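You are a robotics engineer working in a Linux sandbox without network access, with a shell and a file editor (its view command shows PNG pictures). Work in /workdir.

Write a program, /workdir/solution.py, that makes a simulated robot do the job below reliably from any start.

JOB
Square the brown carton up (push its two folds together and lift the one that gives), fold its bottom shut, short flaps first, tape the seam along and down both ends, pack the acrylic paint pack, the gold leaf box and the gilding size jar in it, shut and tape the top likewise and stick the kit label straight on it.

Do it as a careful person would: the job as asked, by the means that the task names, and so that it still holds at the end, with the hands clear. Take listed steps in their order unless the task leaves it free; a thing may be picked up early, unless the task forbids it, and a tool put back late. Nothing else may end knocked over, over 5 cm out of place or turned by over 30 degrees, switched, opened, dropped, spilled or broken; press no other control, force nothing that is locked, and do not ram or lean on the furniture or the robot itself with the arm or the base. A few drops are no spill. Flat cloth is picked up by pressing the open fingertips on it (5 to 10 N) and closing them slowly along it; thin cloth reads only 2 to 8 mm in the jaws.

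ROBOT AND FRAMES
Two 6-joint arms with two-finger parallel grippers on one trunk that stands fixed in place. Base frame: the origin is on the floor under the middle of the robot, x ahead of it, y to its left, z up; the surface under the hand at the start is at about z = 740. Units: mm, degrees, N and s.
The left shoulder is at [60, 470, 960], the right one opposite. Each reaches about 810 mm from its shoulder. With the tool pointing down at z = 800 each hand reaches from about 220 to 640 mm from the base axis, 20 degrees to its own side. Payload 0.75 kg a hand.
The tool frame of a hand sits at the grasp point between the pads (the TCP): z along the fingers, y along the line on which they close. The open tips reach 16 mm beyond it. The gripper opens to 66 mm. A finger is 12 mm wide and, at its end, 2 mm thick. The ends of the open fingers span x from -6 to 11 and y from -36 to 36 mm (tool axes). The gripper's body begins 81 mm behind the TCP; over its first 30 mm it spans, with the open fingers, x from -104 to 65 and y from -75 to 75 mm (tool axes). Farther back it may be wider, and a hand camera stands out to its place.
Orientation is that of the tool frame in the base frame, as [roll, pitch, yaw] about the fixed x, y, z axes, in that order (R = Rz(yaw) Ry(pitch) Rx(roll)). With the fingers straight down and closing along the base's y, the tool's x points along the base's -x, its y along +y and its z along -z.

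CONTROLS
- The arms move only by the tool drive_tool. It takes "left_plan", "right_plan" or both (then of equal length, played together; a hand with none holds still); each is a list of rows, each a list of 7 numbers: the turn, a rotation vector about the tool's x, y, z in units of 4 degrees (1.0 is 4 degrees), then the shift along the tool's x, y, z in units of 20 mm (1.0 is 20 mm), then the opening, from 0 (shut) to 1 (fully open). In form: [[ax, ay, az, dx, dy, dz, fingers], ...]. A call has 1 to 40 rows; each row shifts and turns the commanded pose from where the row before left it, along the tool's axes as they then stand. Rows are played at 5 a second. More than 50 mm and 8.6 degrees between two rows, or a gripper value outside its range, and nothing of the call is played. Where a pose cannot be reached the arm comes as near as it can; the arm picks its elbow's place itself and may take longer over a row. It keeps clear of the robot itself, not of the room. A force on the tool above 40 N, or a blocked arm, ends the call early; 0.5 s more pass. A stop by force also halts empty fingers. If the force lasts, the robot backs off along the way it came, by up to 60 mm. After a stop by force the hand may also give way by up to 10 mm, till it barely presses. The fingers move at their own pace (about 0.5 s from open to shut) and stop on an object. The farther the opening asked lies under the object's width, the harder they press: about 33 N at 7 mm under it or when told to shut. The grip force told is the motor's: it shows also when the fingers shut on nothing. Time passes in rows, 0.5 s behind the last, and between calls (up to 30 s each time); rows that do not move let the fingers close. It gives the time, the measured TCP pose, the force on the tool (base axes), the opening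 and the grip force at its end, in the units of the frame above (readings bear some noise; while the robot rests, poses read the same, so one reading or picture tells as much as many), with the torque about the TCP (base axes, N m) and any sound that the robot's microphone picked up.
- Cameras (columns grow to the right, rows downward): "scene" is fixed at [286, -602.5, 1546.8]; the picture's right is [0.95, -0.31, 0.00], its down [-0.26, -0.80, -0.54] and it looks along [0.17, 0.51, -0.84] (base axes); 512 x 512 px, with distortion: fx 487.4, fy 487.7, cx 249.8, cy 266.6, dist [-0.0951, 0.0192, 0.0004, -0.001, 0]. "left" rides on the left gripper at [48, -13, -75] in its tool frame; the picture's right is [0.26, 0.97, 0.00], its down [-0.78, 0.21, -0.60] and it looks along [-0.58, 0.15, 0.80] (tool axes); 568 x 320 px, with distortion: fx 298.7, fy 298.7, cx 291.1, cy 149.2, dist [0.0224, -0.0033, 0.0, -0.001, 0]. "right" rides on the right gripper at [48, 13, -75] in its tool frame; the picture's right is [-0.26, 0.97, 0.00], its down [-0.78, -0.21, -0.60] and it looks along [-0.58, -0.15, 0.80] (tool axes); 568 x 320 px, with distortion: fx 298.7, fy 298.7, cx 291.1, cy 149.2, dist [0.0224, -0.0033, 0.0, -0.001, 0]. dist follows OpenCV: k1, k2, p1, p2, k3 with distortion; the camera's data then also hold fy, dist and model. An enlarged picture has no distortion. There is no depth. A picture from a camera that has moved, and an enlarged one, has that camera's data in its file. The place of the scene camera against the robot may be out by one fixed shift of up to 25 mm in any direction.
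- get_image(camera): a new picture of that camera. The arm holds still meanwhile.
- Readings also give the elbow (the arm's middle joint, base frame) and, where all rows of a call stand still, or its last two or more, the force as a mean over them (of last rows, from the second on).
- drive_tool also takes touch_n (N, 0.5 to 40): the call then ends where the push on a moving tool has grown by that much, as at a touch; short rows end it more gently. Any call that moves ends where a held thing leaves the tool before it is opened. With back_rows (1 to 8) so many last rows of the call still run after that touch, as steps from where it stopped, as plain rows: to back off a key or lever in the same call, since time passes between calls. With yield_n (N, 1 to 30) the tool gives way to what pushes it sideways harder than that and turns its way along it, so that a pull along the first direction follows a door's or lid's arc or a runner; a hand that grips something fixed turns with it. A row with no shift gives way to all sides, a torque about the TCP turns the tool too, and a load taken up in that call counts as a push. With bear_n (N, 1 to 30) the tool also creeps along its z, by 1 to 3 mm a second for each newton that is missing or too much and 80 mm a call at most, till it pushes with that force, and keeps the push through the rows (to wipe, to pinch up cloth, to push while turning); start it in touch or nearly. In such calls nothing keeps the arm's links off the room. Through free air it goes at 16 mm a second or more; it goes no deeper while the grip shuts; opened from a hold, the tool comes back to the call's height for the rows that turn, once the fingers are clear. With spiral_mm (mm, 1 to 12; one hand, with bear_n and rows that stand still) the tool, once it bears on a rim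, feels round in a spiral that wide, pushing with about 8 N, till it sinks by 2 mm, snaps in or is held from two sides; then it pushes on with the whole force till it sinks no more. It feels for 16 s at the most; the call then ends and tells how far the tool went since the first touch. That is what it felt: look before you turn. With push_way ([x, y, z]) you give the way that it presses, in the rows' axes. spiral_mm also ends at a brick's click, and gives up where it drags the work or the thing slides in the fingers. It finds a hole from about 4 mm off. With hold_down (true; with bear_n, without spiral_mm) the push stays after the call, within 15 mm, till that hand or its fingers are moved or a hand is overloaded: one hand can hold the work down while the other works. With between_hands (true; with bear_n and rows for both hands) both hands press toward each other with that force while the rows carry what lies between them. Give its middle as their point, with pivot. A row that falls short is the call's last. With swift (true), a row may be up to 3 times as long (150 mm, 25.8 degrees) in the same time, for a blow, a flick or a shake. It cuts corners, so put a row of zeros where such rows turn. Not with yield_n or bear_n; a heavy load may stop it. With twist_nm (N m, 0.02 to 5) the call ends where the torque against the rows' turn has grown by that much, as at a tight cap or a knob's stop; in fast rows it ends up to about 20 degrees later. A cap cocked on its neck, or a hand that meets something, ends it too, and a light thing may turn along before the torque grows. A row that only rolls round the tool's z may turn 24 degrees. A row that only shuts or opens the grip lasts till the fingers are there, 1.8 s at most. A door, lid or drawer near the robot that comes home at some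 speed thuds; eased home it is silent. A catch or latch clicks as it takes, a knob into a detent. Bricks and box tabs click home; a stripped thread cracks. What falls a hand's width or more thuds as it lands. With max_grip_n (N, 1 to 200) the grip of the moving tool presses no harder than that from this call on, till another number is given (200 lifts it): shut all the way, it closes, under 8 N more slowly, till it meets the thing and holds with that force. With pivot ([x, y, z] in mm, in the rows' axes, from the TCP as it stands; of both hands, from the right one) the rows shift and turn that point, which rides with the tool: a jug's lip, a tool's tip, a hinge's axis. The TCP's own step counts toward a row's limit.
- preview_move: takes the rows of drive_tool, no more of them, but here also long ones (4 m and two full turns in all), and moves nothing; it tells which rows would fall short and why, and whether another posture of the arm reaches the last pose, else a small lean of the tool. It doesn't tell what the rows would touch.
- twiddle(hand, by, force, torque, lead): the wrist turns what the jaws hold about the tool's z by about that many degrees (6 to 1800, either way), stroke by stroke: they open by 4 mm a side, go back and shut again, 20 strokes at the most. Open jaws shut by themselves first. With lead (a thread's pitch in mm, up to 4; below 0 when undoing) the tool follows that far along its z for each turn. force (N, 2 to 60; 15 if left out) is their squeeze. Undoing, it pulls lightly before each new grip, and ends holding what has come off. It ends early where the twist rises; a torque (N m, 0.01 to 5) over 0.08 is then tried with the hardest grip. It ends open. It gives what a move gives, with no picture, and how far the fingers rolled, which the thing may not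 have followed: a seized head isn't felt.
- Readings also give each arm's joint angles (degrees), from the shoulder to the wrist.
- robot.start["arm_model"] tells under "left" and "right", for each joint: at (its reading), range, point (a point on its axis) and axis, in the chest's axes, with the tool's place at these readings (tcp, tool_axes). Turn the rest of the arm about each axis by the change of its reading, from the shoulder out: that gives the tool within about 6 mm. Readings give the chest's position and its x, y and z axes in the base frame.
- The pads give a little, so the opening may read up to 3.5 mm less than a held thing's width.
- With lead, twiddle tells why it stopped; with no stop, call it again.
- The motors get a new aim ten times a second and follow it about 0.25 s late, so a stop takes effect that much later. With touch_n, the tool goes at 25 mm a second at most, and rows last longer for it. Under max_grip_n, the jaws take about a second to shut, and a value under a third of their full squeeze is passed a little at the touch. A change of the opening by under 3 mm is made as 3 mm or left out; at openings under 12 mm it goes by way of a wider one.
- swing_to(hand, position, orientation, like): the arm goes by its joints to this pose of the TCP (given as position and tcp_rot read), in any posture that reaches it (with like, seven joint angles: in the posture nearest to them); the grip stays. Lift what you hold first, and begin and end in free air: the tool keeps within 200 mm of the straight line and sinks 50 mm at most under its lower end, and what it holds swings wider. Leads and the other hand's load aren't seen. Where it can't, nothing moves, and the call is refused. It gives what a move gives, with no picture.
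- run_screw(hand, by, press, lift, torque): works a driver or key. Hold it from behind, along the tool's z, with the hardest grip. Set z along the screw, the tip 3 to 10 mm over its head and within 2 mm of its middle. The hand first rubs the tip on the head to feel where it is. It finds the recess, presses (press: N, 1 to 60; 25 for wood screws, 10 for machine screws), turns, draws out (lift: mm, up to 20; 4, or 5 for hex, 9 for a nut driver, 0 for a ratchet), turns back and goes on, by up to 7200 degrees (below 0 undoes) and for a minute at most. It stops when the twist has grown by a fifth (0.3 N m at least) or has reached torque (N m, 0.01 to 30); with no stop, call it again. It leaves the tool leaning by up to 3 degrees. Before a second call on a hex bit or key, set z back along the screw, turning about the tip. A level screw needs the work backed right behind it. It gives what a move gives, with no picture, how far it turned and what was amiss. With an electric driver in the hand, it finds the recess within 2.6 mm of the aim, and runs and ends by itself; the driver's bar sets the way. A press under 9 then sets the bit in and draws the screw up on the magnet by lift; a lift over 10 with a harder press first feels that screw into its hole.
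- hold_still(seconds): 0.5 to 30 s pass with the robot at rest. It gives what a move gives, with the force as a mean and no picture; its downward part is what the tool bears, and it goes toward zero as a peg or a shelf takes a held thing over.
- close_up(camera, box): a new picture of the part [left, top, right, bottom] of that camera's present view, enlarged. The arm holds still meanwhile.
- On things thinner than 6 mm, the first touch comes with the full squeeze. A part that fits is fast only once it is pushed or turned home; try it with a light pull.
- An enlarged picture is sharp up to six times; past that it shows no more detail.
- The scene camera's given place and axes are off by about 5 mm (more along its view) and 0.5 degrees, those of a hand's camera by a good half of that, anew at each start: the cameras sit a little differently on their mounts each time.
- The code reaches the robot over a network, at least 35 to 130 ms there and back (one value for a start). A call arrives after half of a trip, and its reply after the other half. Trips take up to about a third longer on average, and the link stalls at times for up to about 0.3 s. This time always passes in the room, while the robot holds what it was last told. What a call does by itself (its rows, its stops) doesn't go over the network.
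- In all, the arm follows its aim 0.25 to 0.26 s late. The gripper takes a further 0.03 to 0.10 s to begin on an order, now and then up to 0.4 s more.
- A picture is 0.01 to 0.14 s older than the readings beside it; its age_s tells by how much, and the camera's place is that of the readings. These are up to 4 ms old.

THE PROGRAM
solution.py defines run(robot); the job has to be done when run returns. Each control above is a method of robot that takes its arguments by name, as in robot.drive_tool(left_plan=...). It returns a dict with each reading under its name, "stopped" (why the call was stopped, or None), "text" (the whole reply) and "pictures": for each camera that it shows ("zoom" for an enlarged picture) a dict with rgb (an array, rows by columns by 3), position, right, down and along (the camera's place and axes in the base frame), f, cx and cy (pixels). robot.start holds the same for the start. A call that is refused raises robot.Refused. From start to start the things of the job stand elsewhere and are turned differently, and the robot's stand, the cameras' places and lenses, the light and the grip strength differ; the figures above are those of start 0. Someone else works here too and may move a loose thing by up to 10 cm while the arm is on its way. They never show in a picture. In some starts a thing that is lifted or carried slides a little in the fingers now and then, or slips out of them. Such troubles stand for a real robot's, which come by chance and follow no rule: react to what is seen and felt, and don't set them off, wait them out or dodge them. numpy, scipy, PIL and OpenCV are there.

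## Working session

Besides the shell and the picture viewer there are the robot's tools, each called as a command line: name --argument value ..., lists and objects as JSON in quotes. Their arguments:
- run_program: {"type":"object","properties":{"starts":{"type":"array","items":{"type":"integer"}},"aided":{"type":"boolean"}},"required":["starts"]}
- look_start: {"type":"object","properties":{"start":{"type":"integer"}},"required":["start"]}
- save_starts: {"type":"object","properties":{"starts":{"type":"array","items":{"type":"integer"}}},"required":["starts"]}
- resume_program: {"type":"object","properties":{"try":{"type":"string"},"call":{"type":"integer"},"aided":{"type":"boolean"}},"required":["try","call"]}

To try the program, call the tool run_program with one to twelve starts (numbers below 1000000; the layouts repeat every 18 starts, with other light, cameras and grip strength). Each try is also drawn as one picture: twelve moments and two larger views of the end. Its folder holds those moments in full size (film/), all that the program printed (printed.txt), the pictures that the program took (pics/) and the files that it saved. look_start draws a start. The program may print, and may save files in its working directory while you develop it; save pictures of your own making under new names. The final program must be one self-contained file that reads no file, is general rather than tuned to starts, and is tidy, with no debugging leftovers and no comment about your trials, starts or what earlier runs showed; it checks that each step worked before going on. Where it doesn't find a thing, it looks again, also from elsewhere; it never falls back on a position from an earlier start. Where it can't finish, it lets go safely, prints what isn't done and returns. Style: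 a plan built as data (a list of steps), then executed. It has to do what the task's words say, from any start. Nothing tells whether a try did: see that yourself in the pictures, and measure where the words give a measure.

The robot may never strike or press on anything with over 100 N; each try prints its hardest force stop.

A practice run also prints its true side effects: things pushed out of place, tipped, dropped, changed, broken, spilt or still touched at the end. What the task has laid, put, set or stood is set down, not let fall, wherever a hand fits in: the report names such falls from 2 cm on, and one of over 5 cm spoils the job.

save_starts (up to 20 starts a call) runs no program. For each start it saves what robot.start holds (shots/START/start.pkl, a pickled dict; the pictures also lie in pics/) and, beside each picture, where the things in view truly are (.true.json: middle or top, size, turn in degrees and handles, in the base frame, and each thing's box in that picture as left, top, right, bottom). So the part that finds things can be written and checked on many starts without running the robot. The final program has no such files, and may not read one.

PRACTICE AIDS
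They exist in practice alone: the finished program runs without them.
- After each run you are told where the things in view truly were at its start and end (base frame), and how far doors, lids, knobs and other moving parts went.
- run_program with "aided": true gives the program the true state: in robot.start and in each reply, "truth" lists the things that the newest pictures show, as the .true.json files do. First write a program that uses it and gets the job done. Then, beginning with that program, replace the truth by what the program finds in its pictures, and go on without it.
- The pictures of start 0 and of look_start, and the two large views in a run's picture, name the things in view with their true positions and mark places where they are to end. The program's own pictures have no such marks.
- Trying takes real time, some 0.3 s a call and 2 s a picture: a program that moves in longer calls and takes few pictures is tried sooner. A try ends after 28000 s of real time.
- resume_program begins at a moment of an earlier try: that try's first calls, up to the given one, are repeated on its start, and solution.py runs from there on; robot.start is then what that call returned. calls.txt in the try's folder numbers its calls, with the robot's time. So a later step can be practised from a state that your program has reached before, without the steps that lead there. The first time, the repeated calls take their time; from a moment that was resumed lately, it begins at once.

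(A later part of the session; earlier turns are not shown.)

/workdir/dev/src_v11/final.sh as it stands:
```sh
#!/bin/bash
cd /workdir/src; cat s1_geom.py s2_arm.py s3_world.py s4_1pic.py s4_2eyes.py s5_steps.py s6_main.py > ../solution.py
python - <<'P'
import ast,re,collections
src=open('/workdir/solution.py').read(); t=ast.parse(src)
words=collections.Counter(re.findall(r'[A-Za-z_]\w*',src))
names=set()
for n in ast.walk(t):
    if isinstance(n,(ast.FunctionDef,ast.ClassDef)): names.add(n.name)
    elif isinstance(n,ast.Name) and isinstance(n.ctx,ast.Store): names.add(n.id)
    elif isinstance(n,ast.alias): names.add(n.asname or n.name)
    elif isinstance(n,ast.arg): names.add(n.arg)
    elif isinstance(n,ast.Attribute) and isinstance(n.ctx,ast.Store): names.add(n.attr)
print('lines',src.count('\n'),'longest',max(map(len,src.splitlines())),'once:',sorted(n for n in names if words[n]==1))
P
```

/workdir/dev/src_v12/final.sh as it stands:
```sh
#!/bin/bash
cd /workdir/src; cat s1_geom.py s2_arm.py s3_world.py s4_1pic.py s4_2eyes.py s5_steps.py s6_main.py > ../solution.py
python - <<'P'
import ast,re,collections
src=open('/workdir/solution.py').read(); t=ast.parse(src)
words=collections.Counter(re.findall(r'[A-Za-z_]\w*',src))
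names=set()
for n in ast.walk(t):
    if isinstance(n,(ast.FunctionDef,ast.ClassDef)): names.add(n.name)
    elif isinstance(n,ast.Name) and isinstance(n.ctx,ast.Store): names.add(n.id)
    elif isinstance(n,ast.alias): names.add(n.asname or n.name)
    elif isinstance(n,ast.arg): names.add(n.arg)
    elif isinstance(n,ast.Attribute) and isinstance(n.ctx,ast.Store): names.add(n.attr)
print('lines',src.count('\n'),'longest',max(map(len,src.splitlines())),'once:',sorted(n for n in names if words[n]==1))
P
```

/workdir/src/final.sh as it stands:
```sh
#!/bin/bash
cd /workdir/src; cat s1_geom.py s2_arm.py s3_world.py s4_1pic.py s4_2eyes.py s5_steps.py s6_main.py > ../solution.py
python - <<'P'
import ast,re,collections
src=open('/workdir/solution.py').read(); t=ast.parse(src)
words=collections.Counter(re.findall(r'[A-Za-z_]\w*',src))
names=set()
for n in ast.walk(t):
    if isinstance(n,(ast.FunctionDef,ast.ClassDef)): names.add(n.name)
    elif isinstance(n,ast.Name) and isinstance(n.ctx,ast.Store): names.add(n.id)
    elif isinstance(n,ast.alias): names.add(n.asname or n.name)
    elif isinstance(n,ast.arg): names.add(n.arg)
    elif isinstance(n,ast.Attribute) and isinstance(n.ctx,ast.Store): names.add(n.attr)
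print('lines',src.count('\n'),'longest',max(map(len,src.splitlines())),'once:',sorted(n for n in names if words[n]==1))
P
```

```bash
cd /workdir; sed -n 100,507p src/s2_arm.py; tail -2 /tmp/d2.txt | cut -c1-420
```

```text
    def solve(self, poses):
        """Joint angles for the poses, wrist bent forward and wrist flipped; NaN out of reach."""
        reach = origin(poses) - HAND * poses[..., :3, 2] - self.shoulder
        span, upper = np.linalg.norm(reach, axis=-1), np.linalg.norm(ELBOW)
        crank = np.degrees(math.atan2(ELBOW[0], ELBOW[2]))
        with np.errstate(invalid="ignore"):
            bend = np.arccos((span ** 2 - upper ** 2 - FOREARM ** 2) / (2 * upper * FOREARM))
            rise = np.arccos((upper ** 2 + span ** 2 - FOREARM ** 2) / (2 * upper * span))
        waist = azimuth(reach.T)
        lean = np.degrees(np.arccos(reach[..., 2] / span) - rise) - crank
        elbow = np.degrees(bend) + crank
        wrist = np.swapaxes(rot_z(waist) @ rot_y(lean + elbow), -1, -2) @ poses
        joints = self.sense * np.stack([
            waist, lean, elbow, azimuth(wrist[..., :2, 2].T),
            np.degrees(np.arccos(np.clip(wrist[..., 2, 2], -1, 1))),
            azimuth((wrist[..., 2, :2] * (-1, 1)).T)], -1)
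        return np.stack([joints, wrap(joints * (1, 1, 1, 1, -1, 1) + (0, 0, 0, 180, 0, 180))])

    def follow(self, poses, start):
        """Joint angles along a row of poses, each nearest to the one before."""
        path = []
        for pair in np.swapaxes(self.solve(poses), 0, 1):
            steps = wrap(pair - start)
            start = start + steps[np.argmin(np.abs(steps).sum(1))]
            path.append(start)

    def balls(self, joints, grip, load=None):
        """The arm as balls: upper arm first, then forearm and palm, then fingers, then the load."""
        links = self.links(joints)
        parts = [place_balls(links[..., link, :, :], balls) for link, balls in
                 ((1, UPPER_ARM_BALLS), (2, FOREARM_BALLS), (5, PALM_BALLS))]
        opened = shift() + np.multiply.outer(grip * JAWS / 2, shift(y=1) - shift())
        parts += [place_balls(links[..., 5, :, :] @ np.diag([1, side, 1, 1]) @ opened, FINGER_BALLS)
                  for side in (1, -1)]
        parts.append(place_balls(links[..., 5, :, :], (load or self.load).balls))
        return np.concatenate(parts, -2)

    def body(self, load=None):
        return self.balls(self.joints, self.width / JAWS, load)

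    def torques(self, links, point, force):
        arms = (point[..., None, :] - origin(links)) / 1000
        return (np.cross(self.axes(links), arms) * force[..., None, :]).sum(-1)

    def orders_for(self, rows):
        """Joint angles to order for the rows, allowing for weight, friction, load and push."""
        joints, links = rows[:, :6], self.links(rows[:, :6])
        trails = []
        for step in np.diff(joints, axis=0, prepend=self.row[None, :6]):
            self.trail = np.clip(self.trail + step / .15, -1, 1)
            trails.append(self.trail)
        self.row = rows[-1].copy()

        def torques(link, point, force):
            return self.torques(links, place(links[:, link], [point])[:, 0], force)

        weight = sum(torques(link, point, 9.81 * mass * Z) * (np.arange(6) <= link)
                     for link, mass, point in MASSES)
        load = (torques(5, self.load.contact, rows[:, 7:])
                + torques(5, self.load.centre, self.load.weight * Z))
        return joints - self.offsets + SAG * weight + GIVE * load + FRICTION * trails + self.trim_for(joints)

    def trim_for(self, joints):
        return np.multiply.outer(np.interp(sweep(joints - self.trimmed_at), (120, 300), (1, 0)), self.trim)

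    def take_reading(self, reply):
        self.width = reply[self.name + "_gripper_width"]
        self.read = np.delete(reply[self.name + "_joint angles"], 2)
        pose = shift(*reply[self.name + "_position"])
        pose[:3, :3] = Rotation.from_euler(
            "xyz", reply[self.name + "_tcp_rot"], degrees=True).as_matrix()
        finer = self.follow((pose @ shift(z=TIP))[None], self.read)[0]
        if np.abs(finer - self.read).max() < .3:
            self.read = finer

    def start_afresh(self):
        """Take the place where the arm stands as its aim."""
        self.row = np.r_[self.joints, self.row[6], NOWHERE]
        self.ordered = self.read.copy()
        self.trim = np.zeros(6)


# ---------------------------------------------------------------------------- tracks and routes

FIRST_FOREARM_BALL = len(UPPER_ARM_BALLS)
FIRST_FINGER_BALL = FIRST_FOREARM_BALL + len(FOREARM_BALLS) + len(PALM_BALLS)
FAIR, AMPLE = 4.5, 12.0     # degrees or mm to spare that count as fair, and as plenty
ROUTE_GAP, IN_THE_WAY = 22.0, 13.0
AT_A_PINCH = -2.0       # the least to spare for a move that has to follow on one already made
BENT = 11.0             # least bend of the wrist at which it follows rows well


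class Key(NamedTuple):
    """A pose for a hand to go to, with its opening and push there and the speed on the way."""
    pose: np.ndarray
    grip: float
    push: np.ndarray = NOWHERE
    pace: float = 20.0      # mm a row
    rows: int = 1           # rows at the least


class Leg(NamedTuple):
    name: str
    arm: Arm
    stretches: list         # for each key, the rows from the key before up to it

    def reversed(self):
        return self._replace(stretches=[rows[::-1] for rows in self.stretches[::-1]])


class Track:
    """A hand's way through named legs of keys, solved for the joints.

    `spare` is the least that the way keeps from joint limits and from obstacles.
    """

    def __init__(self, arm, legs, room, start=None, load=None, may_flip=True):
        self.arm, self.load, self.spans = arm, load or Load(), {}
        last = next(iter(legs.values()))[0]
        if start is not None:
            last = Key(arm.hand(start[:6]), start[6], start[7:])
        poses, extras = [last.pose], [np.r_[last.grip, last.push]]
        for name, keys in legs.items():
            self.spans[name] = []
            for key in keys:
                step = invert(last.pose) @ key.pose
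                count = math.ceil(max(key.rows, np.linalg.norm(origin(step)) / key.pace,
                                      np.linalg.norm(turn_of(step)) / 5))
                shares = np.arange(1, count + 1) / count
                self.spans[name].append(slice(len(poses) - 1, len(poses) + count))
                poses.extend(blend(last.pose, key.pose, shares))
                extras.extend(extras[-1] + np.outer(shares, np.r_[key.grip, key.push] - extras[-1]))
                last = key
        self.rows, self.spare = None, -math.inf
        poses = np.array(poses)
        both = arm.solve(poses)
        if np.isnan(both).any():
            return
        firsts = both[:1 + may_flip, 0] if start is None else [start[:6]]
        paths = [arm.follow(poses, first) for first in firsts]
        path = max(paths, key=lambda p: min(joint_spare(p), AMPLE) - np.abs(p[:, 3]).mean() / 90)
        self.rows, self.spare = np.hstack([path, extras]), min(joint_spare(path), AMPLE)
        if self.spare > AT_A_PINCH:
            self.spare = min(self.spare, leeway(room.gaps(self.balls()).min()))

    def balls(self):
        return self.arm.balls(self.rows[:, :6], self.rows[:, 6], self.load)

    def shifted(self, offset):
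        """The same track, a little to one side; what keeps its shape is the way of the load's contact."""
        links = self.arm.links(self.rows[:, :6])
        spot, axes = place(links[:, 5], [self.load.contact]), self.arm.axes(links)
        slopes = np.concatenate([np.radians(np.cross(axes, spot - origin(links))), axes], -1)
        track = copy(self)
        track.rows = self.rows.copy()
        track.rows[:, :6] += np.linalg.solve(slopes @ np.swapaxes(slopes, 1, 2) + np.eye(6) / 50,
                                             slopes[..., :3] @ offset[:, None])[..., 0]
        return track

    def __getitem__(self, name):
        return Leg(name, self.arm, [self.rows[span] for span in self.spans[name]])


def joint_spare(path):
    """Degrees to spare to joint limits, to the stretched elbow and to a straight or whirling wrist."""
    whirl = np.abs(np.diff(path, axis=0)).max(initial=0)
    return min((path - JOINT_LOW).min() - 3, (JOINT_HIGH - path).min() - 3,
               path[:, 2].min() - 22, np.abs(path[:, 4]).min() - 5, 35 - whirl)


def leeway(gap):
    """What a gap leaves to spare. The balls are roomy, so a slight overlap will do at a pinch."""
    return max(gap - 3, (gap + 4) / 8) if gap > -4 else gap + 4


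def best_of(options, spare=lambda option: option.spare, patience=20):
    """The first option with plenty to spare, else the one with most. Once a fair one is found, only
    so many more are tried."""
    best, most = None, -math.inf
    for option in options:
        value = spare(option)
        if best is None or value > most + min(.5, abs(most) / 10):
            best, most = option, value
        patience -= most > FAIR
        if most >= AMPLE - .5 or patience < 0:
            break
    return best


def first_fair(options, spare=lambda option: option.spare):
    """The first option with a fair amount to spare, else the one with most."""
    return best_of(options, lambda option: min(3 * spare(option), AMPLE))


def first_possible(options):
    return best_of(options, lambda option: AMPLE if option.spare > 0 else option.spare)


def resample(rows, count):
    """`count` rows evenly along the given ones, less the first."""
    at = np.linspace(0, len(rows) - 1, count + 1)[1:]
    return np.column_stack([np.interp(at, np.arange(len(rows)), column) for column in rows.T])


def sweep(joints):
    return np.linalg.norm(joints * JOINT_SWEEP, axis=-1)


def find_route(arm, goal, free_gap):
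    """Waypoints in joint space from the arm's aim to the goal; `free_gap` rates joint angles."""
    ends = np.array([arm.row[:6], goal])
    end_gaps = np.minimum(free_gap(ends), ROUTE_GAP)

    def is_free(a, b):
        line = np.linspace(a, b, 2 + int(sweep(b - a) / 20))
        needed = (end_gaps[:, None] - 3 + sweep(line - ends[:, None]) / 10).min(0)
        return (free_gap(line) >= np.minimum(needed, ROUTE_GAP)).all()

    def usable(nodes):
        nodes = [n for n in nodes if joint_spare(n[None]) > 0]
        return [n for n in nodes if free_gap(n[None])[0] > ROUTE_GAP]

    nodes = list(ends) + usable(
        arm.follow((shift(z=up) @ arm.hand(end) @ back(away))[None], end)[0]
        for end in ends for up, away in ((0, 60), (60, 0), (60, 60), (140, 0), (140, 90), (240, 40)))
    verdicts, dice = {}, np.random.default_rng(0)
    for _ in range(8):
        costs = sweep(np.array(nodes)[:, None] - np.array(nodes)) + 100
        while True:
            for (i, j), free in verdicts.items():
                if not free:
                    costs[i, j] = costs[j, i] = 0
            _, before = dijkstra(costs, indices=1, return_predecessors=True)
            if before[0] < 0:
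                break
            way = [0]
            while way[-1] != 1:
                way.append(before[way[-1]])
            for edge in zip(way, way[1:]):
                if edge not in verdicts:
                    verdicts[edge] = is_free(nodes[edge[0]], nodes[edge[1]])
                if not verdicts[edge]:
                    break
            else:
                return [nodes[i] for i in way]
        shares = np.clip(dice.uniform(-.5, 1.5, (16, 6)), 0, 1)
        extra = ends[0] + shares * (ends[1] - ends[0]) + dice.normal(0, 15, (16, 6))
        extra[:, 1:3] = dice.uniform((-55, 50), (15, 125), (16, 2))
        nodes += usable(extra)
    raise NoWay(f"the {arm.name} arm finds no free way")


# ---------------------------------------------------------------------------- driving

class Rig:
    """Both arms of the robot, driven in true joint angles."""

    def __init__(self, robot):
        self.robot = robot
        self.left, self.right = self.arms = Arm("left"), Arm("right")
        self.note(robot.start)
        for arm in self.arms:
            arm.row[6] = min(arm.width / JAWS, 1)
            arm.start_afresh()

    def other(self, arm):
        return self.right if arm is self.left else self.left

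    def note(self, reply):
        for arm in self.arms:
            if arm.name + "_position" in reply:
                arm.take_reading(reply)
        return reply

    def call(self, control, **arguments):
        try:
            return self.note(getattr(self.robot, control)(**arguments))
        except self.robot.Refused as refusal:
            raise Refusal(f"{control} was refused: {refusal}") from None

    def wait(self, seconds):
        self.call("hold_still", seconds=seconds)

    def drive(self, rows, **options):
        """Play rows, given as {arm: rows}; steps too long for the robot are divided."""
        orders = {}
        for arm, own in rows.items():
            first = np.r_[arm.ordered, arm.row[6]]
            orders[arm] = np.vstack([first, np.c_[arm.orders_for(own), own[:, 6]]])
            arm.ordered = orders[arm][-1, :6]
        sizes = [np.abs(tool_steps(arm, own)) for arm, own in orders.items()]
        parts = np.ceil(np.max([np.maximum(np.linalg.norm(s[:, :3], axis=1) / 2,
                                           np.linalg.norm(s[:, 3:], axis=1) / 2.3)
                                for s in sizes], 0) + 1e-9).astype(int)
        plans = {}
        for arm, own in orders.items():
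            own = np.vstack([own[:1]] + [resample(own[i:i + 2], n) for i, n in enumerate(parts)])
            plans[arm.name + "_plan"] = np.c_[tool_steps(arm, own), own[1:, 6].clip(0, 1)].tolist()
        for i in range(0, parts.sum(), 40):
            reply = self.call("drive_tool", **{k: p[i:i + 40] for k, p in plans.items()}, **options)
            check_stop(reply, rows)

    def play(self, *legs, **options):
        """Drive the arms through their legs, key by key in step with each other."""
        rows = {leg.arm: [] for leg in legs}
        for stretches in zip(*(leg.stretches for leg in legs)):
            count = max(map(len, stretches)) - 1
            for leg, stretch in zip(legs, stretches):
                rows[leg.arm].extend(resample(stretch, count))
        self.drive({arm: np.array(own) for arm, own in rows.items()}, **options)

    def settle(self, *arms, within=1.0):
        """Trim the orders till the hands stand at their aims, apart from the way they push."""
        for _ in range(4):
            errors = {}
            for arm in arms:
                miss, push = arm.miss, arm.push
                held_off = push * (miss @ push) / (push @ push + 1e-9)
                if np.linalg.norm(miss - held_off) > within:
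                    wanted = arm.follow((shift(*-held_off) @ arm.target)[None], arm.row[:6])[0]
                    errors[arm] = np.clip(np.nan_to_num(wanted - arm.joints), -3, 3)
            if not errors:
                return
            for arm, error in errors.items():
                arm.trim, arm.trimmed_at = arm.trim_for(arm.row[:6]) + error, arm.row[:6]
                arm.trail = np.clip(arm.trail + error / .15, -1, 1)
            self.drive({arm: arm.row[None] for arm in errors})

    def swing(self, arm, joints):
        """Go to joint angles near by as an absolute order, which also sets the wrist's posture;
        tells whether the robot has taken the order."""
        row, ordered = arm.row, arm.orders_for(np.r_[joints, arm.row[6], NOWHERE][None])[0]
        pose = arm.hand(ordered) @ back(TIP)
        angles = Rotation.from_matrix(pose[:3, :3]).as_euler("xyz", degrees=True)
        try:
            reply = self.call("swing_to", hand=arm.name, position=origin(pose).tolist(),
                              orientation=angles.tolist(), like=np.insert(ordered, 2, 0).tolist())
        except Refusal:
            arm.row = row
            return False
        arm.ordered = ordered
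        check_stop(reply, [arm])
        return True

    def travel(self, arm, goal, room, grip=None):
        """Bring an arm to joint angles on a way that is clear of the room and the other arm."""
        grip = arm.row[6] if grip is None else grip
        other, widest = self.other(arm).body(), max(grip, arm.width / JAWS)

        def free_gap(joints):
            balls = arm.balls(joints, widest)
            return np.minimum(room.gaps(balls, strict=True), ball_gaps(balls, other) - 10)

        arm.trim = np.zeros(6)
        for _ in range(3):
            if self.take_route(arm, find_route(arm, goal, free_gap), grip):
                return
            arm.start_afresh()
        raise Trouble(f"the {arm.name} arm does not follow its way")

    def take_route(self, arm, route, grip):
        """Tells whether the arm has got to the route's end."""
        for index, stretch in enumerate(split_route(route)):
            if index:
                self.swing(arm, stretch[0])
            path = np.vstack([eased(a, b) for a, b in zip([arm.row[:6]] + stretch[1:], stretch[1:])])
            grips = np.linspace(arm.row[6], grip, len(path) + 1)[1:]
            self.drive({arm: np.c_[path, grips, np.zeros((len(path), 3))]})
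            if sweep(arm.joints - stretch[-1]) > 40:
                if np.linalg.norm(arm.miss) > 60 or not self.swing(arm, stretch[-1]):
                    return False
        return True


def check_stop(reply, arms):
    if reply["stopped"]:
        for arm in arms:
            arm.start_afresh()
        raise Trouble(f"a move was stopped: {reply['stopped']}")


def split_route(route):
    """Rows get stuck where the wrist is straight, so leave gaps there for swings."""
    stretches = [[route[0]]]
    for a, b in zip(route, route[1:]):
        if a[4] * b[4] < 0:
            shares = np.clip((a[4] - np.sign(a[4]) * vec(BENT, -BENT)) / (a[4] - b[4]), 0, 1)
            stretches[-1].append(a + shares[0] * (b - a))
            stretches.append([a + shares[1] * (b - a)])
        stretches[-1].append(b)
    return stretches


def eased(a, b):
    """Joint angles from one set to the other, starting and ending slowly."""
    count = 2 + int(max(sweep(b - a) / 32, np.abs(b - a)[3:].sum() / 8))
    shares = np.arange(1, count + 1) / count
    return a + np.outer(shares - sin(360 * shares) / 12, b - a)


def tool_steps(arm, orders):
    """The robot's rows, less the opening, that lead from each set of joint angles to the next."""
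    poses = arm.hand(orders[:, :6]) @ back(TIP)
    steps = invert(poses[:-1]) @ poses[1:]
    return np.c_[turn_of(steps) / 4, origin(steps) / 20]


15 ok 103s sim 853s arms -15 (tape the top/finishr) [(392, -180, -90)] ['lay the fla/square: 5 lim 5', 'ASIDE@lay the f', 'ASIDE@lay the f', 'ARMS tape the bot/finishr -15', 'ASIDE@stand it ', 'draw it ove/shut a: 5 lim 5', 'ARMS tape the top/finishr -15']
16 ok 47s sim 769s arms -15 (tape the top/finishr) [(392, -130, -90)] ['ARMS tape the bot/finishr -15', 'draw it ove/shut a: 5 lim 5', 'ARMS tape the top/finishr -15']
```

```bash
cd /workdir; tail -1 /tmp/d2.txt | cut -c1-300; pkill -f dry.py; src/final.sh; python -m py_compile solution.py; cp solution.py dev/final_v2.py; rm -rf dev/src_v13; cp -r src dev/src_v13; grep -n "open(\|pickle\|json\|truth" solution.py
```

```text
16 ok 47s sim 769s arms -15 (tape the top/finishr) [(392, -130, -90)] ['ARMS tape the bot/finishr -15', 'draw it ove/shut a: 5 lim 5', 'ARMS tape the top/finishr -15']
lines 2956 longest 118 once: ['__getitem__']
2819:def is_open(job):
```

run_program --starts '[2017,2018,2019,2020,2023,2025,2027,2028,2029,2030,2031,2033]'

```text
start 2017: the program ran to its end; ended at 1604 s after 796 calls; force stops 0; side effects: none; picture: runs/114_start2017/film.png
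truly, at the start (base frame, mm): acrylic paint pack middle [425.0, 234.0, 754.0], turned 60.0 degrees; brown carton inside top [492.0, -138.0, 818.0], turned -95.0 degrees; gold leaf box middle [480.0, 83.0, 756.0], turned 150.0 degrees; gilding size jar middle [600.0, 207.0, 760.0], turned 169.0 degrees; kit label middle [646.0, 70.0, 815.0], turned -104.0 degrees; brown carton left bottom flap middle [455.0, -104.0, 748.0], turned to 0.0 degrees (shut 90.0, open 0.0); brown carton front bottom flap middle [448.0, -134.0, 742.0], turned to 0.0 degrees (shut 90.0, open 0.0); brown carton back bottom flap middle [434.0, -283.0, 751.0], turned to 0.0 degrees (shut 90.0, open 0.0); brown carton left wall middle [540.0, -112.0, 748.0], turned to 2.0 degrees (shut 90.0, open 0.0); brown carton right bottom flap middle [435.0, -314.0, 744.0], turned to -0.0 degrees (shut 90.0, open 0.0); brown carton back wall middle [522.0, -292.0, 751.0], turned to 178.0 degrees (shut 90.0, open 0.0); brown carton right wall middle [520.0, -322.0, 744.0], turned to 2.0 degrees (shut 90.0, open 0.0); brown carton left top flap middle [624.0, -120.0, 748.0], turned to 0.0 degrees (shut 90.0, open 0.0); brown carton front top flap middle [625.0, -151.0, 742.0], turned to 0.0 degrees (shut 90.0, open 0.0); brown carton back top flap middle [611.0, -300.0, 751.0], turned to 0.0 degrees (shut 90.0, open 0.0); brown carton right top flap middle [604.0, -330.0, 744.0], turned to -0.0 degrees (shut 90.0, open 0.0)
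truly, at the end (base frame, mm): brown carton middle [443.0, -118.0, 792.0], turned -60.0 degrees; kit label middle [351.0, -175.0, 845.0], turned -150.0 degrees; brown carton right top flap middle [412.0, -218.0, 839.0], turned to 89.9 degrees (shut 90.0, open 0.0); brown carton back top flap middle [346.0, -180.0, 843.0], turned to 90.2 degrees (shut 90.0, open 0.0); brown carton right wall middle [432.0, -251.0, 792.0], turned to 88.6 degrees (shut 90.0, open 0.0); brown carton front top flap middle [411.0, -138.0, 843.0], turned to 90.2 degrees (shut 90.0, open 0.0); red tape gun middle [554.0, -505.0, 769.0], turned 36.0 degrees; brown carton back wall middle [313.0, -199.0, 792.0], turned to 91.4 degrees (shut 90.0, open 0.0); brown carton left top flap middle [344.0, -99.0, 839.0], turned to 89.9 degrees (shut 90.0, open 0.0)
truly, parts that move: brown carton left bottom flap turns from 90 (shut) to 0 (open) degrees: 0 at the start, 0 to 118.2 on the way, 89.7 at the end; brown carton front bottom flap turns from 90 (shut) to 0 (open) degrees: 0 at the start, -0.1 to 90.3 on the way, 90 at the end; brown carton back bottom flap turns from 90 (shut) to 0 (open) degrees: 0 at the start, 0 to 90.3 on the way, 90 at the end; brown carton left wall turns from 90 (shut) to 0 (open) degrees: 2 at the start, 2 to 131.8 on the way, 88.6 at the end; brown carton right bottom flap turns from 90 (shut) to 0 (open) degrees: -0 at the start, -0 to 126.7 on the way, 89.7 at the end; brown carton back wall turns from 90 (shut) to 0 (open) degrees: 178 at the start, 48.2 to 178 on the way, 91.4 at the end; brown carton right wall turns from 90 (shut) to 0 (open) degrees: 2 at the start, 2 to 131.8 on the way, 88.6 at the end; brown carton left top flap turns from 90 (shut) to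 0 (open) degrees: 0 at the start, -61.1 to 115.4 on the way, 89.9 at the end

start 2018: the program ran to its end; ended at 1768 s after 890 calls; force stops 0; side effects: none; picture: runs/114_start2018/film.png
truly, at the start (base frame, mm): brown carton middle [363.0, -90.0, 742.0], turned -73.0 degrees; acrylic paint pack middle [340.0, 203.0, 754.0], turned -18.0 degrees; brown carton inside top [320.0, -102.0, 818.0], turned -73.0 degrees; gold leaf box middle [315.0, 95.0, 756.0], turned 180.0 degrees; gilding size jar middle [337.0, 315.0, 760.0], turned -67.0 degrees; kit label middle [470.0, 132.0, 815.0], turned -104.0 degrees; brown carton left wall middle [355.0, -61.0, 748.0], turned to 2.0 degrees (shut 90.0, open 0.0); brown carton left bottom flap middle [273.0, -85.0, 748.0], turned to 0.0 degrees (shut 90.0, open 0.0); brown carton front bottom flap middle [278.0, -115.0, 742.0], turned to 0.0 degrees (shut 90.0, open 0.0); brown carton left top flap middle [436.0, -37.0, 748.0], turned to 0.0 degrees (shut 90.0, open 0.0); brown carton front top flap middle [448.0, -64.0, 742.0], turned to 0.0 degrees (shut 90.0, open 0.0); brown carton back wall middle [406.0, -233.0, 751.0], turned to 178.0 degrees (shut 90.0, open 0.0); brown carton back bottom flap middle [321.0, -259.0, 751.0], turned to 0.0 degrees (shut 90.0, open 0.0); label feeder middle [495.0, 126.0, 777.0], turned -104.0 degrees; brown carton back top flap middle [491.0, -208.0, 751.0], turned to 0.0 degrees (shut 90.0, open 0.0); brown carton right wall middle [415.0, -262.0, 744.0], turned to 2.0 degrees (shut 90.0, open 0.0)
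truly, at the end (base frame, mm): brown carton middle [426.0, -110.0, 792.0], turned -56.0 degrees; kit label middle [338.0, -173.0, 845.0], turned -147.0 degrees; brown carton right top flap middle [400.0, -212.0, 839.0], turned to 89.9 degrees (shut 90.0, open 0.0); brown carton back top flap middle [332.0, -178.0, 843.0], turned to 90.2 degrees (shut 90.0, open 0.0); red tape gun middle [473.0, -431.0, 769.0], turned 28.0 degrees; brown carton right wall middle [422.0, -243.0, 792.0], turned to 88.1 degrees (shut 90.0, open 0.0); brown carton front top flap middle [394.0, -131.0, 843.0], turned to 90.2 degrees (shut 90.0, open 0.0); brown carton back wall middle [301.0, -199.0, 792.0], turned to 91.9 degrees (shut 90.0, open 0.0); brown carton left top flap middle [326.0, -96.0, 839.0], turned to 89.9 degrees (shut 90.0, open 0.0)
truly, parts that move: brown carton left wall turns from 90 (shut) to 0 (open) degrees: 2 at the start, 2 to 133.8 on the way, 88.1 at the end; brown carton left bottom flap turns from 90 (shut) to 0 (open) degrees: 0 at the start, 0 to 117.5 on the way, 89.7 at the end; brown carton front bottom flap turns from 90 (shut) to 0 (open) degrees: 0 at the start, 0 to 90.3 on the way, 90 at the end; brown carton left top flap turns from 90 (shut) to 0 (open) degrees: 0 at the start, -58.3 to 116 on the way, 89.9 at the end; brown carton front top flap turns from 90 (shut) to 0 (open) degrees: 0 at the start, -63.2 to 90.3 on the way, 90.2 at the end; brown carton back wall turns from 90 (shut) to 0 (open) degrees: 178 at the start, 46.2 to 178 on the way, 91.9 at the end; brown carton back bottom flap turns from 90 (shut) to 0 (open) degrees: 0 at the start, 0 to 90.3 on the way, 90 at the end; brown carton back top flap turns from 90 (shut) to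 0 (open) degrees: 0 at the start, -65.3 to 90.3 on the way, 90.2 at the end

start 2019: the program ran to its end; ended at 1659 s after 803 calls; force stops 0; side effects: none; picture: runs/114_start2019/film.png
truly, at the start (base frame, mm): brown carton middle [368.0, -118.0, 742.0], turned -62.0 degrees; acrylic paint pack middle [390.0, 236.0, 754.0], turned -79.0 degrees; brown carton inside top [329.0, -139.0, 818.0], turned -62.0 degrees; gold leaf box middle [362.0, 87.0, 756.0], turned -61.0 degrees; gilding size jar middle [454.0, 45.0, 760.0], turned 97.0 degrees; kit label middle [533.0, 109.0, 815.0], turned -88.0 degrees; brown carton back wall middle [439.0, -250.0, 751.0], turned to 178.0 degrees (shut 90.0, open 0.0); brown carton back bottom flap middle [361.0, -292.0, 751.0], turned to 0.0 degrees (shut 90.0, open 0.0); brown carton front bottom flap middle [290.0, -160.0, 742.0], turned to 0.0 degrees (shut 90.0, open 0.0); brown carton left bottom flap middle [279.0, -132.0, 748.0], turned to 0.0 degrees (shut 90.0, open 0.0); brown carton left wall middle [354.0, -92.0, 748.0], turned to 2.0 degrees (shut 90.0, open 0.0); brown carton left top flap middle [428.0, -51.0, 748.0], turned to 0.0 degrees (shut 90.0, open 0.0); label feeder middle [559.0, 110.0, 777.0], turned -88.0 degrees; brown carton back top flap middle [517.0, -208.0, 751.0], turned to 0.0 degrees (shut 90.0, open 0.0); brown carton front top flap middle [446.0, -76.0, 742.0], turned to 0.0 degrees (shut 90.0, open 0.0); red tape gun middle [432.0, -470.0, 769.0], turned -12.0 degrees
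truly, at the end (base frame, mm): brown carton middle [431.0, -112.0, 792.0], turned -57.0 degrees; kit label middle [346.0, -172.0, 845.0], turned -146.0 degrees; red tape gun middle [439.0, -479.0, 769.0], turned -20.0 degrees; brown carton back top flap middle [338.0, -180.0, 843.0], turned to 90.2 degrees (shut 90.0, open 0.0); brown carton front top flap middle [399.0, -133.0, 843.0], turned to 90.2 degrees (shut 90.0, open 0.0); brown carton back wall middle [306.0, -201.0, 792.0], turned to 92.4 degrees (shut 90.0, open 0.0); brown carton left top flap middle [332.0, -98.0, 839.0], turned to 89.9 degrees (shut 90.0, open 0.0)
truly, parts that move: brown carton back wall turns from 90 (shut) to 0 (open) degrees: 178 at the start, 47.2 to 178 on the way, 92.4 at the end; brown carton back bottom flap turns from 90 (shut) to 0 (open) degrees: 0 at the start, 0 to 90.3 on the way, 90 at the end; brown carton front bottom flap turns from 90 (shut) to 0 (open) degrees: 0 at the start, 0 to 90.3 on the way, 90 at the end; brown carton left bottom flap turns from 90 (shut) to 0 (open) degrees: 0 at the start, 0 to 122.3 on the way, 89.7 at the end; brown carton left wall turns from 90 (shut) to 0 (open) degrees: 2 at the start, 2 to 132.8 on the way, 87.6 at the end; brown carton left top flap turns from 90 (shut) to 0 (open) degrees: 0 at the start, -60.1 to 120.4 on the way, 89.9 at the end; brown carton back top flap turns from 90 (shut) to 0 (open) degrees: 0 at the start, -62.7 to 90.3 on the way, 90.2 at the end; brown carton front top flap turns from 90 (shut) to 0 (open) degrees: 0 at the start, -59.7 to 90.3 on the way, 90.2 at the end

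start 2020: the program ran to its end; ended at 1480 s after 746 calls; force stops 0; side effects: none; picture: runs/114_start2020/film.png
truly, at the start (base frame, mm): brown carton middle [474.0, -163.0, 742.0], turned -94.0 degrees; acrylic paint pack middle [449.0, 241.0, 754.0], turned -100.0 degrees; brown carton inside top [430.0, -160.0, 818.0], turned -94.0 degrees; gold leaf box middle [330.0, 33.0, 756.0], turned 97.0 degrees; gilding size jar middle [418.0, 95.0, 760.0], turned 103.0 degrees; kit label middle [555.0, 90.0, 815.0], turned -90.0 degrees; brown carton back bottom flap middle [375.0, -306.0, 751.0], turned to 0.0 degrees (shut 90.0, open 0.0); brown carton front bottom flap middle [385.0, -157.0, 742.0], turned to 0.0 degrees (shut 90.0, open 0.0); brown carton left bottom flap middle [391.0, -127.0, 748.0], turned to 0.0 degrees (shut 90.0, open 0.0); brown carton right bottom flap middle [377.0, -337.0, 744.0], turned to -0.0 degrees (shut 90.0, open 0.0); brown carton back wall middle [464.0, -312.0, 751.0], turned to 178.0 degrees (shut 90.0, open 0.0); brown carton left wall middle [476.0, -133.0, 748.0], turned to 2.0 degrees (shut 90.0, open 0.0); brown carton right wall middle [462.0, -342.0, 744.0], turned to 2.0 degrees (shut 90.0, open 0.0); label feeder middle [581.0, 90.0, 777.0], turned -90.0 degrees; brown carton back top flap middle [553.0, -318.0, 751.0], turned to 0.0 degrees (shut 90.0, open 0.0); brown carton left top flap middle [561.0, -138.0, 748.0], turned to 0.0 degrees (shut 90.0, open 0.0)
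truly, at the end (base frame, mm): brown carton middle [426.0, -119.0, 792.0], turned -57.0 degrees; kit label middle [335.0, -178.0, 845.0], turned -147.0 degrees; red tape gun middle [480.0, -515.0, 769.0], turned 12.0 degrees; brown carton right top flap middle [399.0, -220.0, 839.0], turned to 89.9 degrees (shut 90.0, open 0.0); brown carton right wall middle [420.0, -252.0, 792.0], turned to 88.4 degrees (shut 90.0, open 0.0); brown carton back top flap middle [331.0, -184.0, 843.0], turned to 90.2 degrees (shut 90.0, open 0.0); brown carton back wall middle [299.0, -205.0, 792.0], turned to 91.6 degrees (shut 90.0, open 0.0)
truly, parts that move: brown carton back bottom flap turns from 90 (shut) to 0 (open) degrees: 0 at the start, 0 to 90.3 on the way, 90 at the end; brown carton front bottom flap turns from 90 (shut) to 0 (open) degrees: 0 at the start, -0.7 to 90.3 on the way, 90 at the end; brown carton left bottom flap turns from 90 (shut) to 0 (open) degrees: 0 at the start, 0 to 120.1 on the way, 89.7 at the end; brown carton right bottom flap turns from 90 (shut) to 0 (open) degrees: -0 at the start, -0 to 126.1 on the way, 89.7 at the end; brown carton back wall turns from 90 (shut) to 0 (open) degrees: 178 at the start, 47.3 to 178 on the way, 91.6 at the end; brown carton left wall turns from 90 (shut) to 0 (open) degrees: 2 at the start, 2 to 132.7 on the way, 88.4 at the end; brown carton right wall turns from 90 (shut) to 0 (open) degrees: 2 at the start, 2 to 132.7 on the way, 88.4 at the end; brown carton back top flap turns from 90 (shut) to 0 (open) degrees: 0 at the start, -64.3 to 90.3 on the way, 90.2 at the end

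start 2023: the program ran to its end; ended at 1527 s after 750 calls; force stops 0; side effects: none; picture: runs/114_start2023/film.png
truly, at the start (base frame, mm): acrylic paint pack middle [398.0, 305.0, 754.0], turned -95.0 degrees; brown carton inside top [478.0, -11.0, 818.0], turned -97.0 degrees; gold leaf box middle [350.0, 167.0, 756.0], turned -64.0 degrees; gilding size jar middle [547.0, 320.0, 760.0], turned -120.0 degrees; kit label middle [585.0, 182.0, 815.0], turned -67.0 degrees; brown carton back bottom flap middle [415.0, -154.0, 751.0], turned to 0.0 degrees (shut 90.0, open 0.0); brown carton front bottom flap middle [434.0, -5.0, 742.0], turned to 0.0 degrees (shut 90.0, open 0.0); brown carton left bottom flap middle [441.0, 24.0, 748.0], turned to 0.0 degrees (shut 90.0, open 0.0); brown carton right bottom flap middle [415.0, -184.0, 744.0], turned to -0.0 degrees (shut 90.0, open 0.0); label feeder middle [609.0, 193.0, 777.0], turned -67.0 degrees; brown carton back wall middle [503.0, -165.0, 751.0], turned to 178.0 degrees (shut 90.0, open 0.0); brown carton left wall middle [526.0, 14.0, 748.0], turned to 2.0 degrees (shut 90.0, open 0.0); brown carton right wall middle [499.0, -195.0, 744.0], turned to 2.0 degrees (shut 90.0, open 0.0); brown carton left top flap middle [610.0, 3.0, 748.0], turned to 0.0 degrees (shut 90.0, open 0.0)
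truly, at the end (base frame, mm): brown carton middle [430.0, -121.0, 792.0], turned -59.0 degrees; kit label middle [339.0, -181.0, 845.0], turned -149.0 degrees
truly, parts that move: brown carton back bottom flap turns from 90 (shut) to 0 (open) degrees: 0 at the start, 0 to 90.3 on the way, 90 at the end; brown carton front bottom flap turns from 90 (shut) to 0 (open) degrees: 0 at the start, 0 to 90.3 on the way, 90 at the end; brown carton left bottom flap turns from 90 (shut) to 0 (open) degrees: 0 at the start, 0 to 122.8 on the way, 89.7 at the end; brown carton right bottom flap turns from 90 (shut) to 0 (open) degrees: -0 at the start, -0 to 127 on the way, 89.7 at the end; brown carton back wall turns from 90 (shut) to 0 (open) degrees: 178 at the start, 47.6 to 178 on the way, 92.6 at the end; brown carton left wall turns from 90 (shut) to 0 (open) degrees: 2 at the start, 2 to 132.4 on the way, 87.4 at the end; brown carton right wall turns from 90 (shut) to 0 (open) degrees: 2 at the start, 2 to 132.4 on the way, 87.4 at the end; brown carton left top flap turns from 90 (shut) to 0 (open) degrees: 0 at the start, -60.2 to 122.8 on the way, 89.9 at the end

start 2025: the program ran to its end; ended at 1462 s after 769 calls; force stops 0; side effects: none; picture: runs/114_start2025/film.png
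truly, at the start (base frame, mm): brown carton middle [480.0, -207.0, 742.0], turned -94.0 degrees; acrylic paint pack middle [413.0, 233.0, 754.0], turned 4.0 degrees; brown carton inside top [435.0, -203.0, 818.0], turned -94.0 degrees; gold leaf box middle [355.0, -13.0, 756.0], turned -67.0 degrees; gilding size jar middle [448.0, 4.0, 760.0], turned 25.0 degrees; kit label middle [587.0, 25.0, 815.0], turned -59.0 degrees; brown carton left bottom flap middle [397.0, -170.0, 748.0], turned to 0.0 degrees (shut 90.0, open 0.0); brown carton front bottom flap middle [391.0, -200.0, 742.0], turned to 0.0 degrees (shut 90.0, open 0.0); brown carton left wall middle [482.0, -177.0, 748.0], turned to 2.0 degrees (shut 90.0, open 0.0); brown carton back bottom flap middle [380.0, -350.0, 751.0], turned to 0.0 degrees (shut 90.0, open 0.0); label feeder middle [609.0, 38.0, 777.0], turned -59.0 degrees; brown carton back wall middle [468.0, -356.0, 751.0], turned to 178.0 degrees (shut 90.0, open 0.0); brown carton left top flap middle [567.0, -183.0, 748.0], turned to 0.0 degrees (shut 90.0, open 0.0); brown carton front top flap middle [568.0, -214.0, 742.0], turned to 0.0 degrees (shut 90.0, open 0.0); brown carton back top flap middle [557.0, -363.0, 751.0], turned to 0.0 degrees (shut 90.0, open 0.0)
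truly, at the end (base frame, mm): brown carton middle [404.0, 18.0, 792.0], turned -73.0 degrees; acrylic paint pack middle [315.0, 33.0, 761.0], turned -163.0 degrees; gold leaf box middle [328.0, 388.0, 765.0], turned 0.0 degrees; gilding size jar middle [433.0, 356.0, 761.0], turned 85.0 degrees; kit label middle [587.0, 25.0, 815.0], turned -59.0 degrees; brown carton left top flap middle [294.0, 114.0, 872.0], turned to -31.1 degrees (shut 90.0, open 0.0); brown carton left wall middle [300.0, 95.0, 792.0], turned to 87.6 degrees (shut 90.0, open 0.0); brown carton back top flap middle [238.0, -38.0, 874.0], turned to -34.6 degrees (shut 90.0, open 0.0); brown carton back wall middle [259.0, -32.0, 792.0], turned to 92.4 degrees (shut 90.0, open 0.0); brown carton front top flap middle [425.0, 25.0, 875.0], turned to -33.6 degrees (shut 90.0, open 0.0); brown carton back bottom flap middle [296.0, -21.0, 742.0], turned to 90.1 degrees (shut 90.0, open 0.0); brown carton front bottom flap middle [368.0, 7.0, 742.0], turned to 90.1 degrees (shut 90.0, open 0.0); brown carton right bottom flap middle [350.0, -73.0, 746.0], turned to 89.8 degrees (shut 90.0, open 0.0); brown carton right top flap middle [370.0, -131.0, 870.0], turned to -36.6 degrees (shut 90.0, open 0.0); brown carton right wall middle [363.0, -109.0, 792.0], turned to 87.6 degrees (shut 90.0, open 0.0)
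truly, parts that move: brown carton left bottom flap turns from 90 (shut) to 0 (open) degrees: 0 at the start, 0 to 119.2 on the way, 89.8 at the end; brown carton front bottom flap turns from 90 (shut) to 0 (open) degrees: 0 at the start, -0.1 to 90.3 on the way, 90.1 at the end; brown carton left wall turns from 90 (shut) to 0 (open) degrees: 2 at the start, 2 to 134.8 on the way, 87.6 at the end; brown carton back bottom flap turns from 90 (shut) to 0 (open) degrees: 0 at the start, -1.6 to 90.3 on the way, 90.1 at the end; brown carton back wall turns from 90 (shut) to 0 (open) degrees: 178 at the start, 45.2 to 178 on the way, 92.4 at the end; brown carton left top flap turns from 90 (shut) to 0 (open) degrees: 0 at the start, -57 to 0.1 on the way, -31.1 at the end; brown carton front top flap turns from 90 (shut) to 0 (open) degrees: 0 at the start, -61.3 to 0.8 on the way, -33.6 at the end; brown carton back top flap turns from 90 (shut) to 0 (open) degrees: 0 at the start, -62.9 to 3.9 on the way, -34.6 at the end
Setback at 'pack the gold leaf box': the jaws have missed the gold leaf box
Setback at 'pack the gold leaf box': the jaws have missed the gold leaf box
Setback at 'pack the gold leaf box': the jaws have missed the gold leaf box
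Setback at 'pack the gold leaf box': cannot find the gold leaf box
Setback at 'pack the gold leaf box': cannot find the gold leaf box
Setback at 'pack the gold leaf box': cannot find the gold leaf box
Not done: pack the gold leaf box
Not done: pack the gilding size jar
Not done: draw it over for taping
Not done: fold the short top flaps
Not done: fold the long top flaps
Not done: tape the top
Not done: have the tape gun back in its place
Not done: make room for the label
Not done: stick the label on
Not done: take the hands clear

start 2027: the program ran to its end; ended at 1556 s after 785 calls; force stops 0; side effects: none; picture: runs/114_start2027/film.png
truly, at the start (base frame, mm): acrylic paint pack middle [376.0, 101.0, 754.0], turned -70.0 degrees; brown carton inside top [478.0, -212.0, 818.0], turned -88.0 degrees; gold leaf box middle [324.0, -68.0, 756.0], turned 129.0 degrees; gilding size jar middle [542.0, 107.0, 760.0], turned 46.0 degrees; kit label middle [544.0, -12.0, 815.0], turned -89.0 degrees; brown carton back bottom flap middle [438.0, -363.0, 751.0], turned to 0.0 degrees (shut 90.0, open 0.0); brown carton back wall middle [527.0, -360.0, 751.0], turned to 178.0 degrees (shut 90.0, open 0.0); brown carton front bottom flap middle [433.0, -213.0, 742.0], turned to 0.0 degrees (shut 90.0, open 0.0); brown carton back top flap middle [615.0, -357.0, 751.0], turned to 0.0 degrees (shut 90.0, open 0.0); brown carton left bottom flap middle [436.0, -183.0, 748.0], turned to 0.0 degrees (shut 90.0, open 0.0); brown carton left wall middle [521.0, -180.0, 748.0], turned to 2.0 degrees (shut 90.0, open 0.0); brown carton front top flap middle [611.0, -208.0, 742.0], turned to 0.0 degrees (shut 90.0, open 0.0); label feeder middle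 [570.0, -11.0, 777.0], turned -89.0 degrees; brown carton left top flap middle [606.0, -178.0, 748.0], turned to 0.0 degrees (shut 90.0, open 0.0); leaflet middle [761.0, -373.0, 873.0], turned -94.0 degrees; red tape gun middle [428.0, -648.0, 769.0], turned -5.0 degrees
truly, at the end (base frame, mm): brown carton middle [427.0, -108.0, 792.0], turned -57.0 degrees; kit label middle [336.0, -165.0, 845.0], turned -148.0 degrees; red tape gun middle [440.0, -646.0, 769.0], turned -5.0 degrees
truly, parts that move: brown carton back bottom flap turns from 90 (shut) to 0 (open) degrees: 0 at the start, -1.8 to 90.3 on the way, 90 at the end; brown carton back wall turns from 90 (shut) to 0 (open) degrees: 178 at the start, 46.1 to 178 on the way, 92.5 at the end; brown carton front bottom flap turns from 90 (shut) to 0 (open) degrees: 0 at the start, 0 to 90.3 on the way, 90 at the end; brown carton back top flap turns from 90 (shut) to 0 (open) degrees: 0 at the start, -67.6 to 90.3 on the way, 90.2 at the end; brown carton left bottom flap turns from 90 (shut) to 0 (open) degrees: 0 at the start, 0 to 125.1 on the way, 89.7 at the end; brown carton left wall turns from 90 (shut) to 0 (open) degrees: 2 at the start, 2 to 133.9 on the way, 87.5 at the end; brown carton front top flap turns from 90 (shut) to 0 (open) degrees: 0 at the start, -65.2 to 90.3 on the way, 90.3 at the end; brown carton left top flap turns from 90 (shut) to 0 (open) degrees: 0 at the start, -62.6 to 123.6 on the way, 90 at the end

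start 2028: the program ran to its end; ended at 1515 s after 789 calls; force stops 0; side effects: none; picture: runs/114_start2028/film.png
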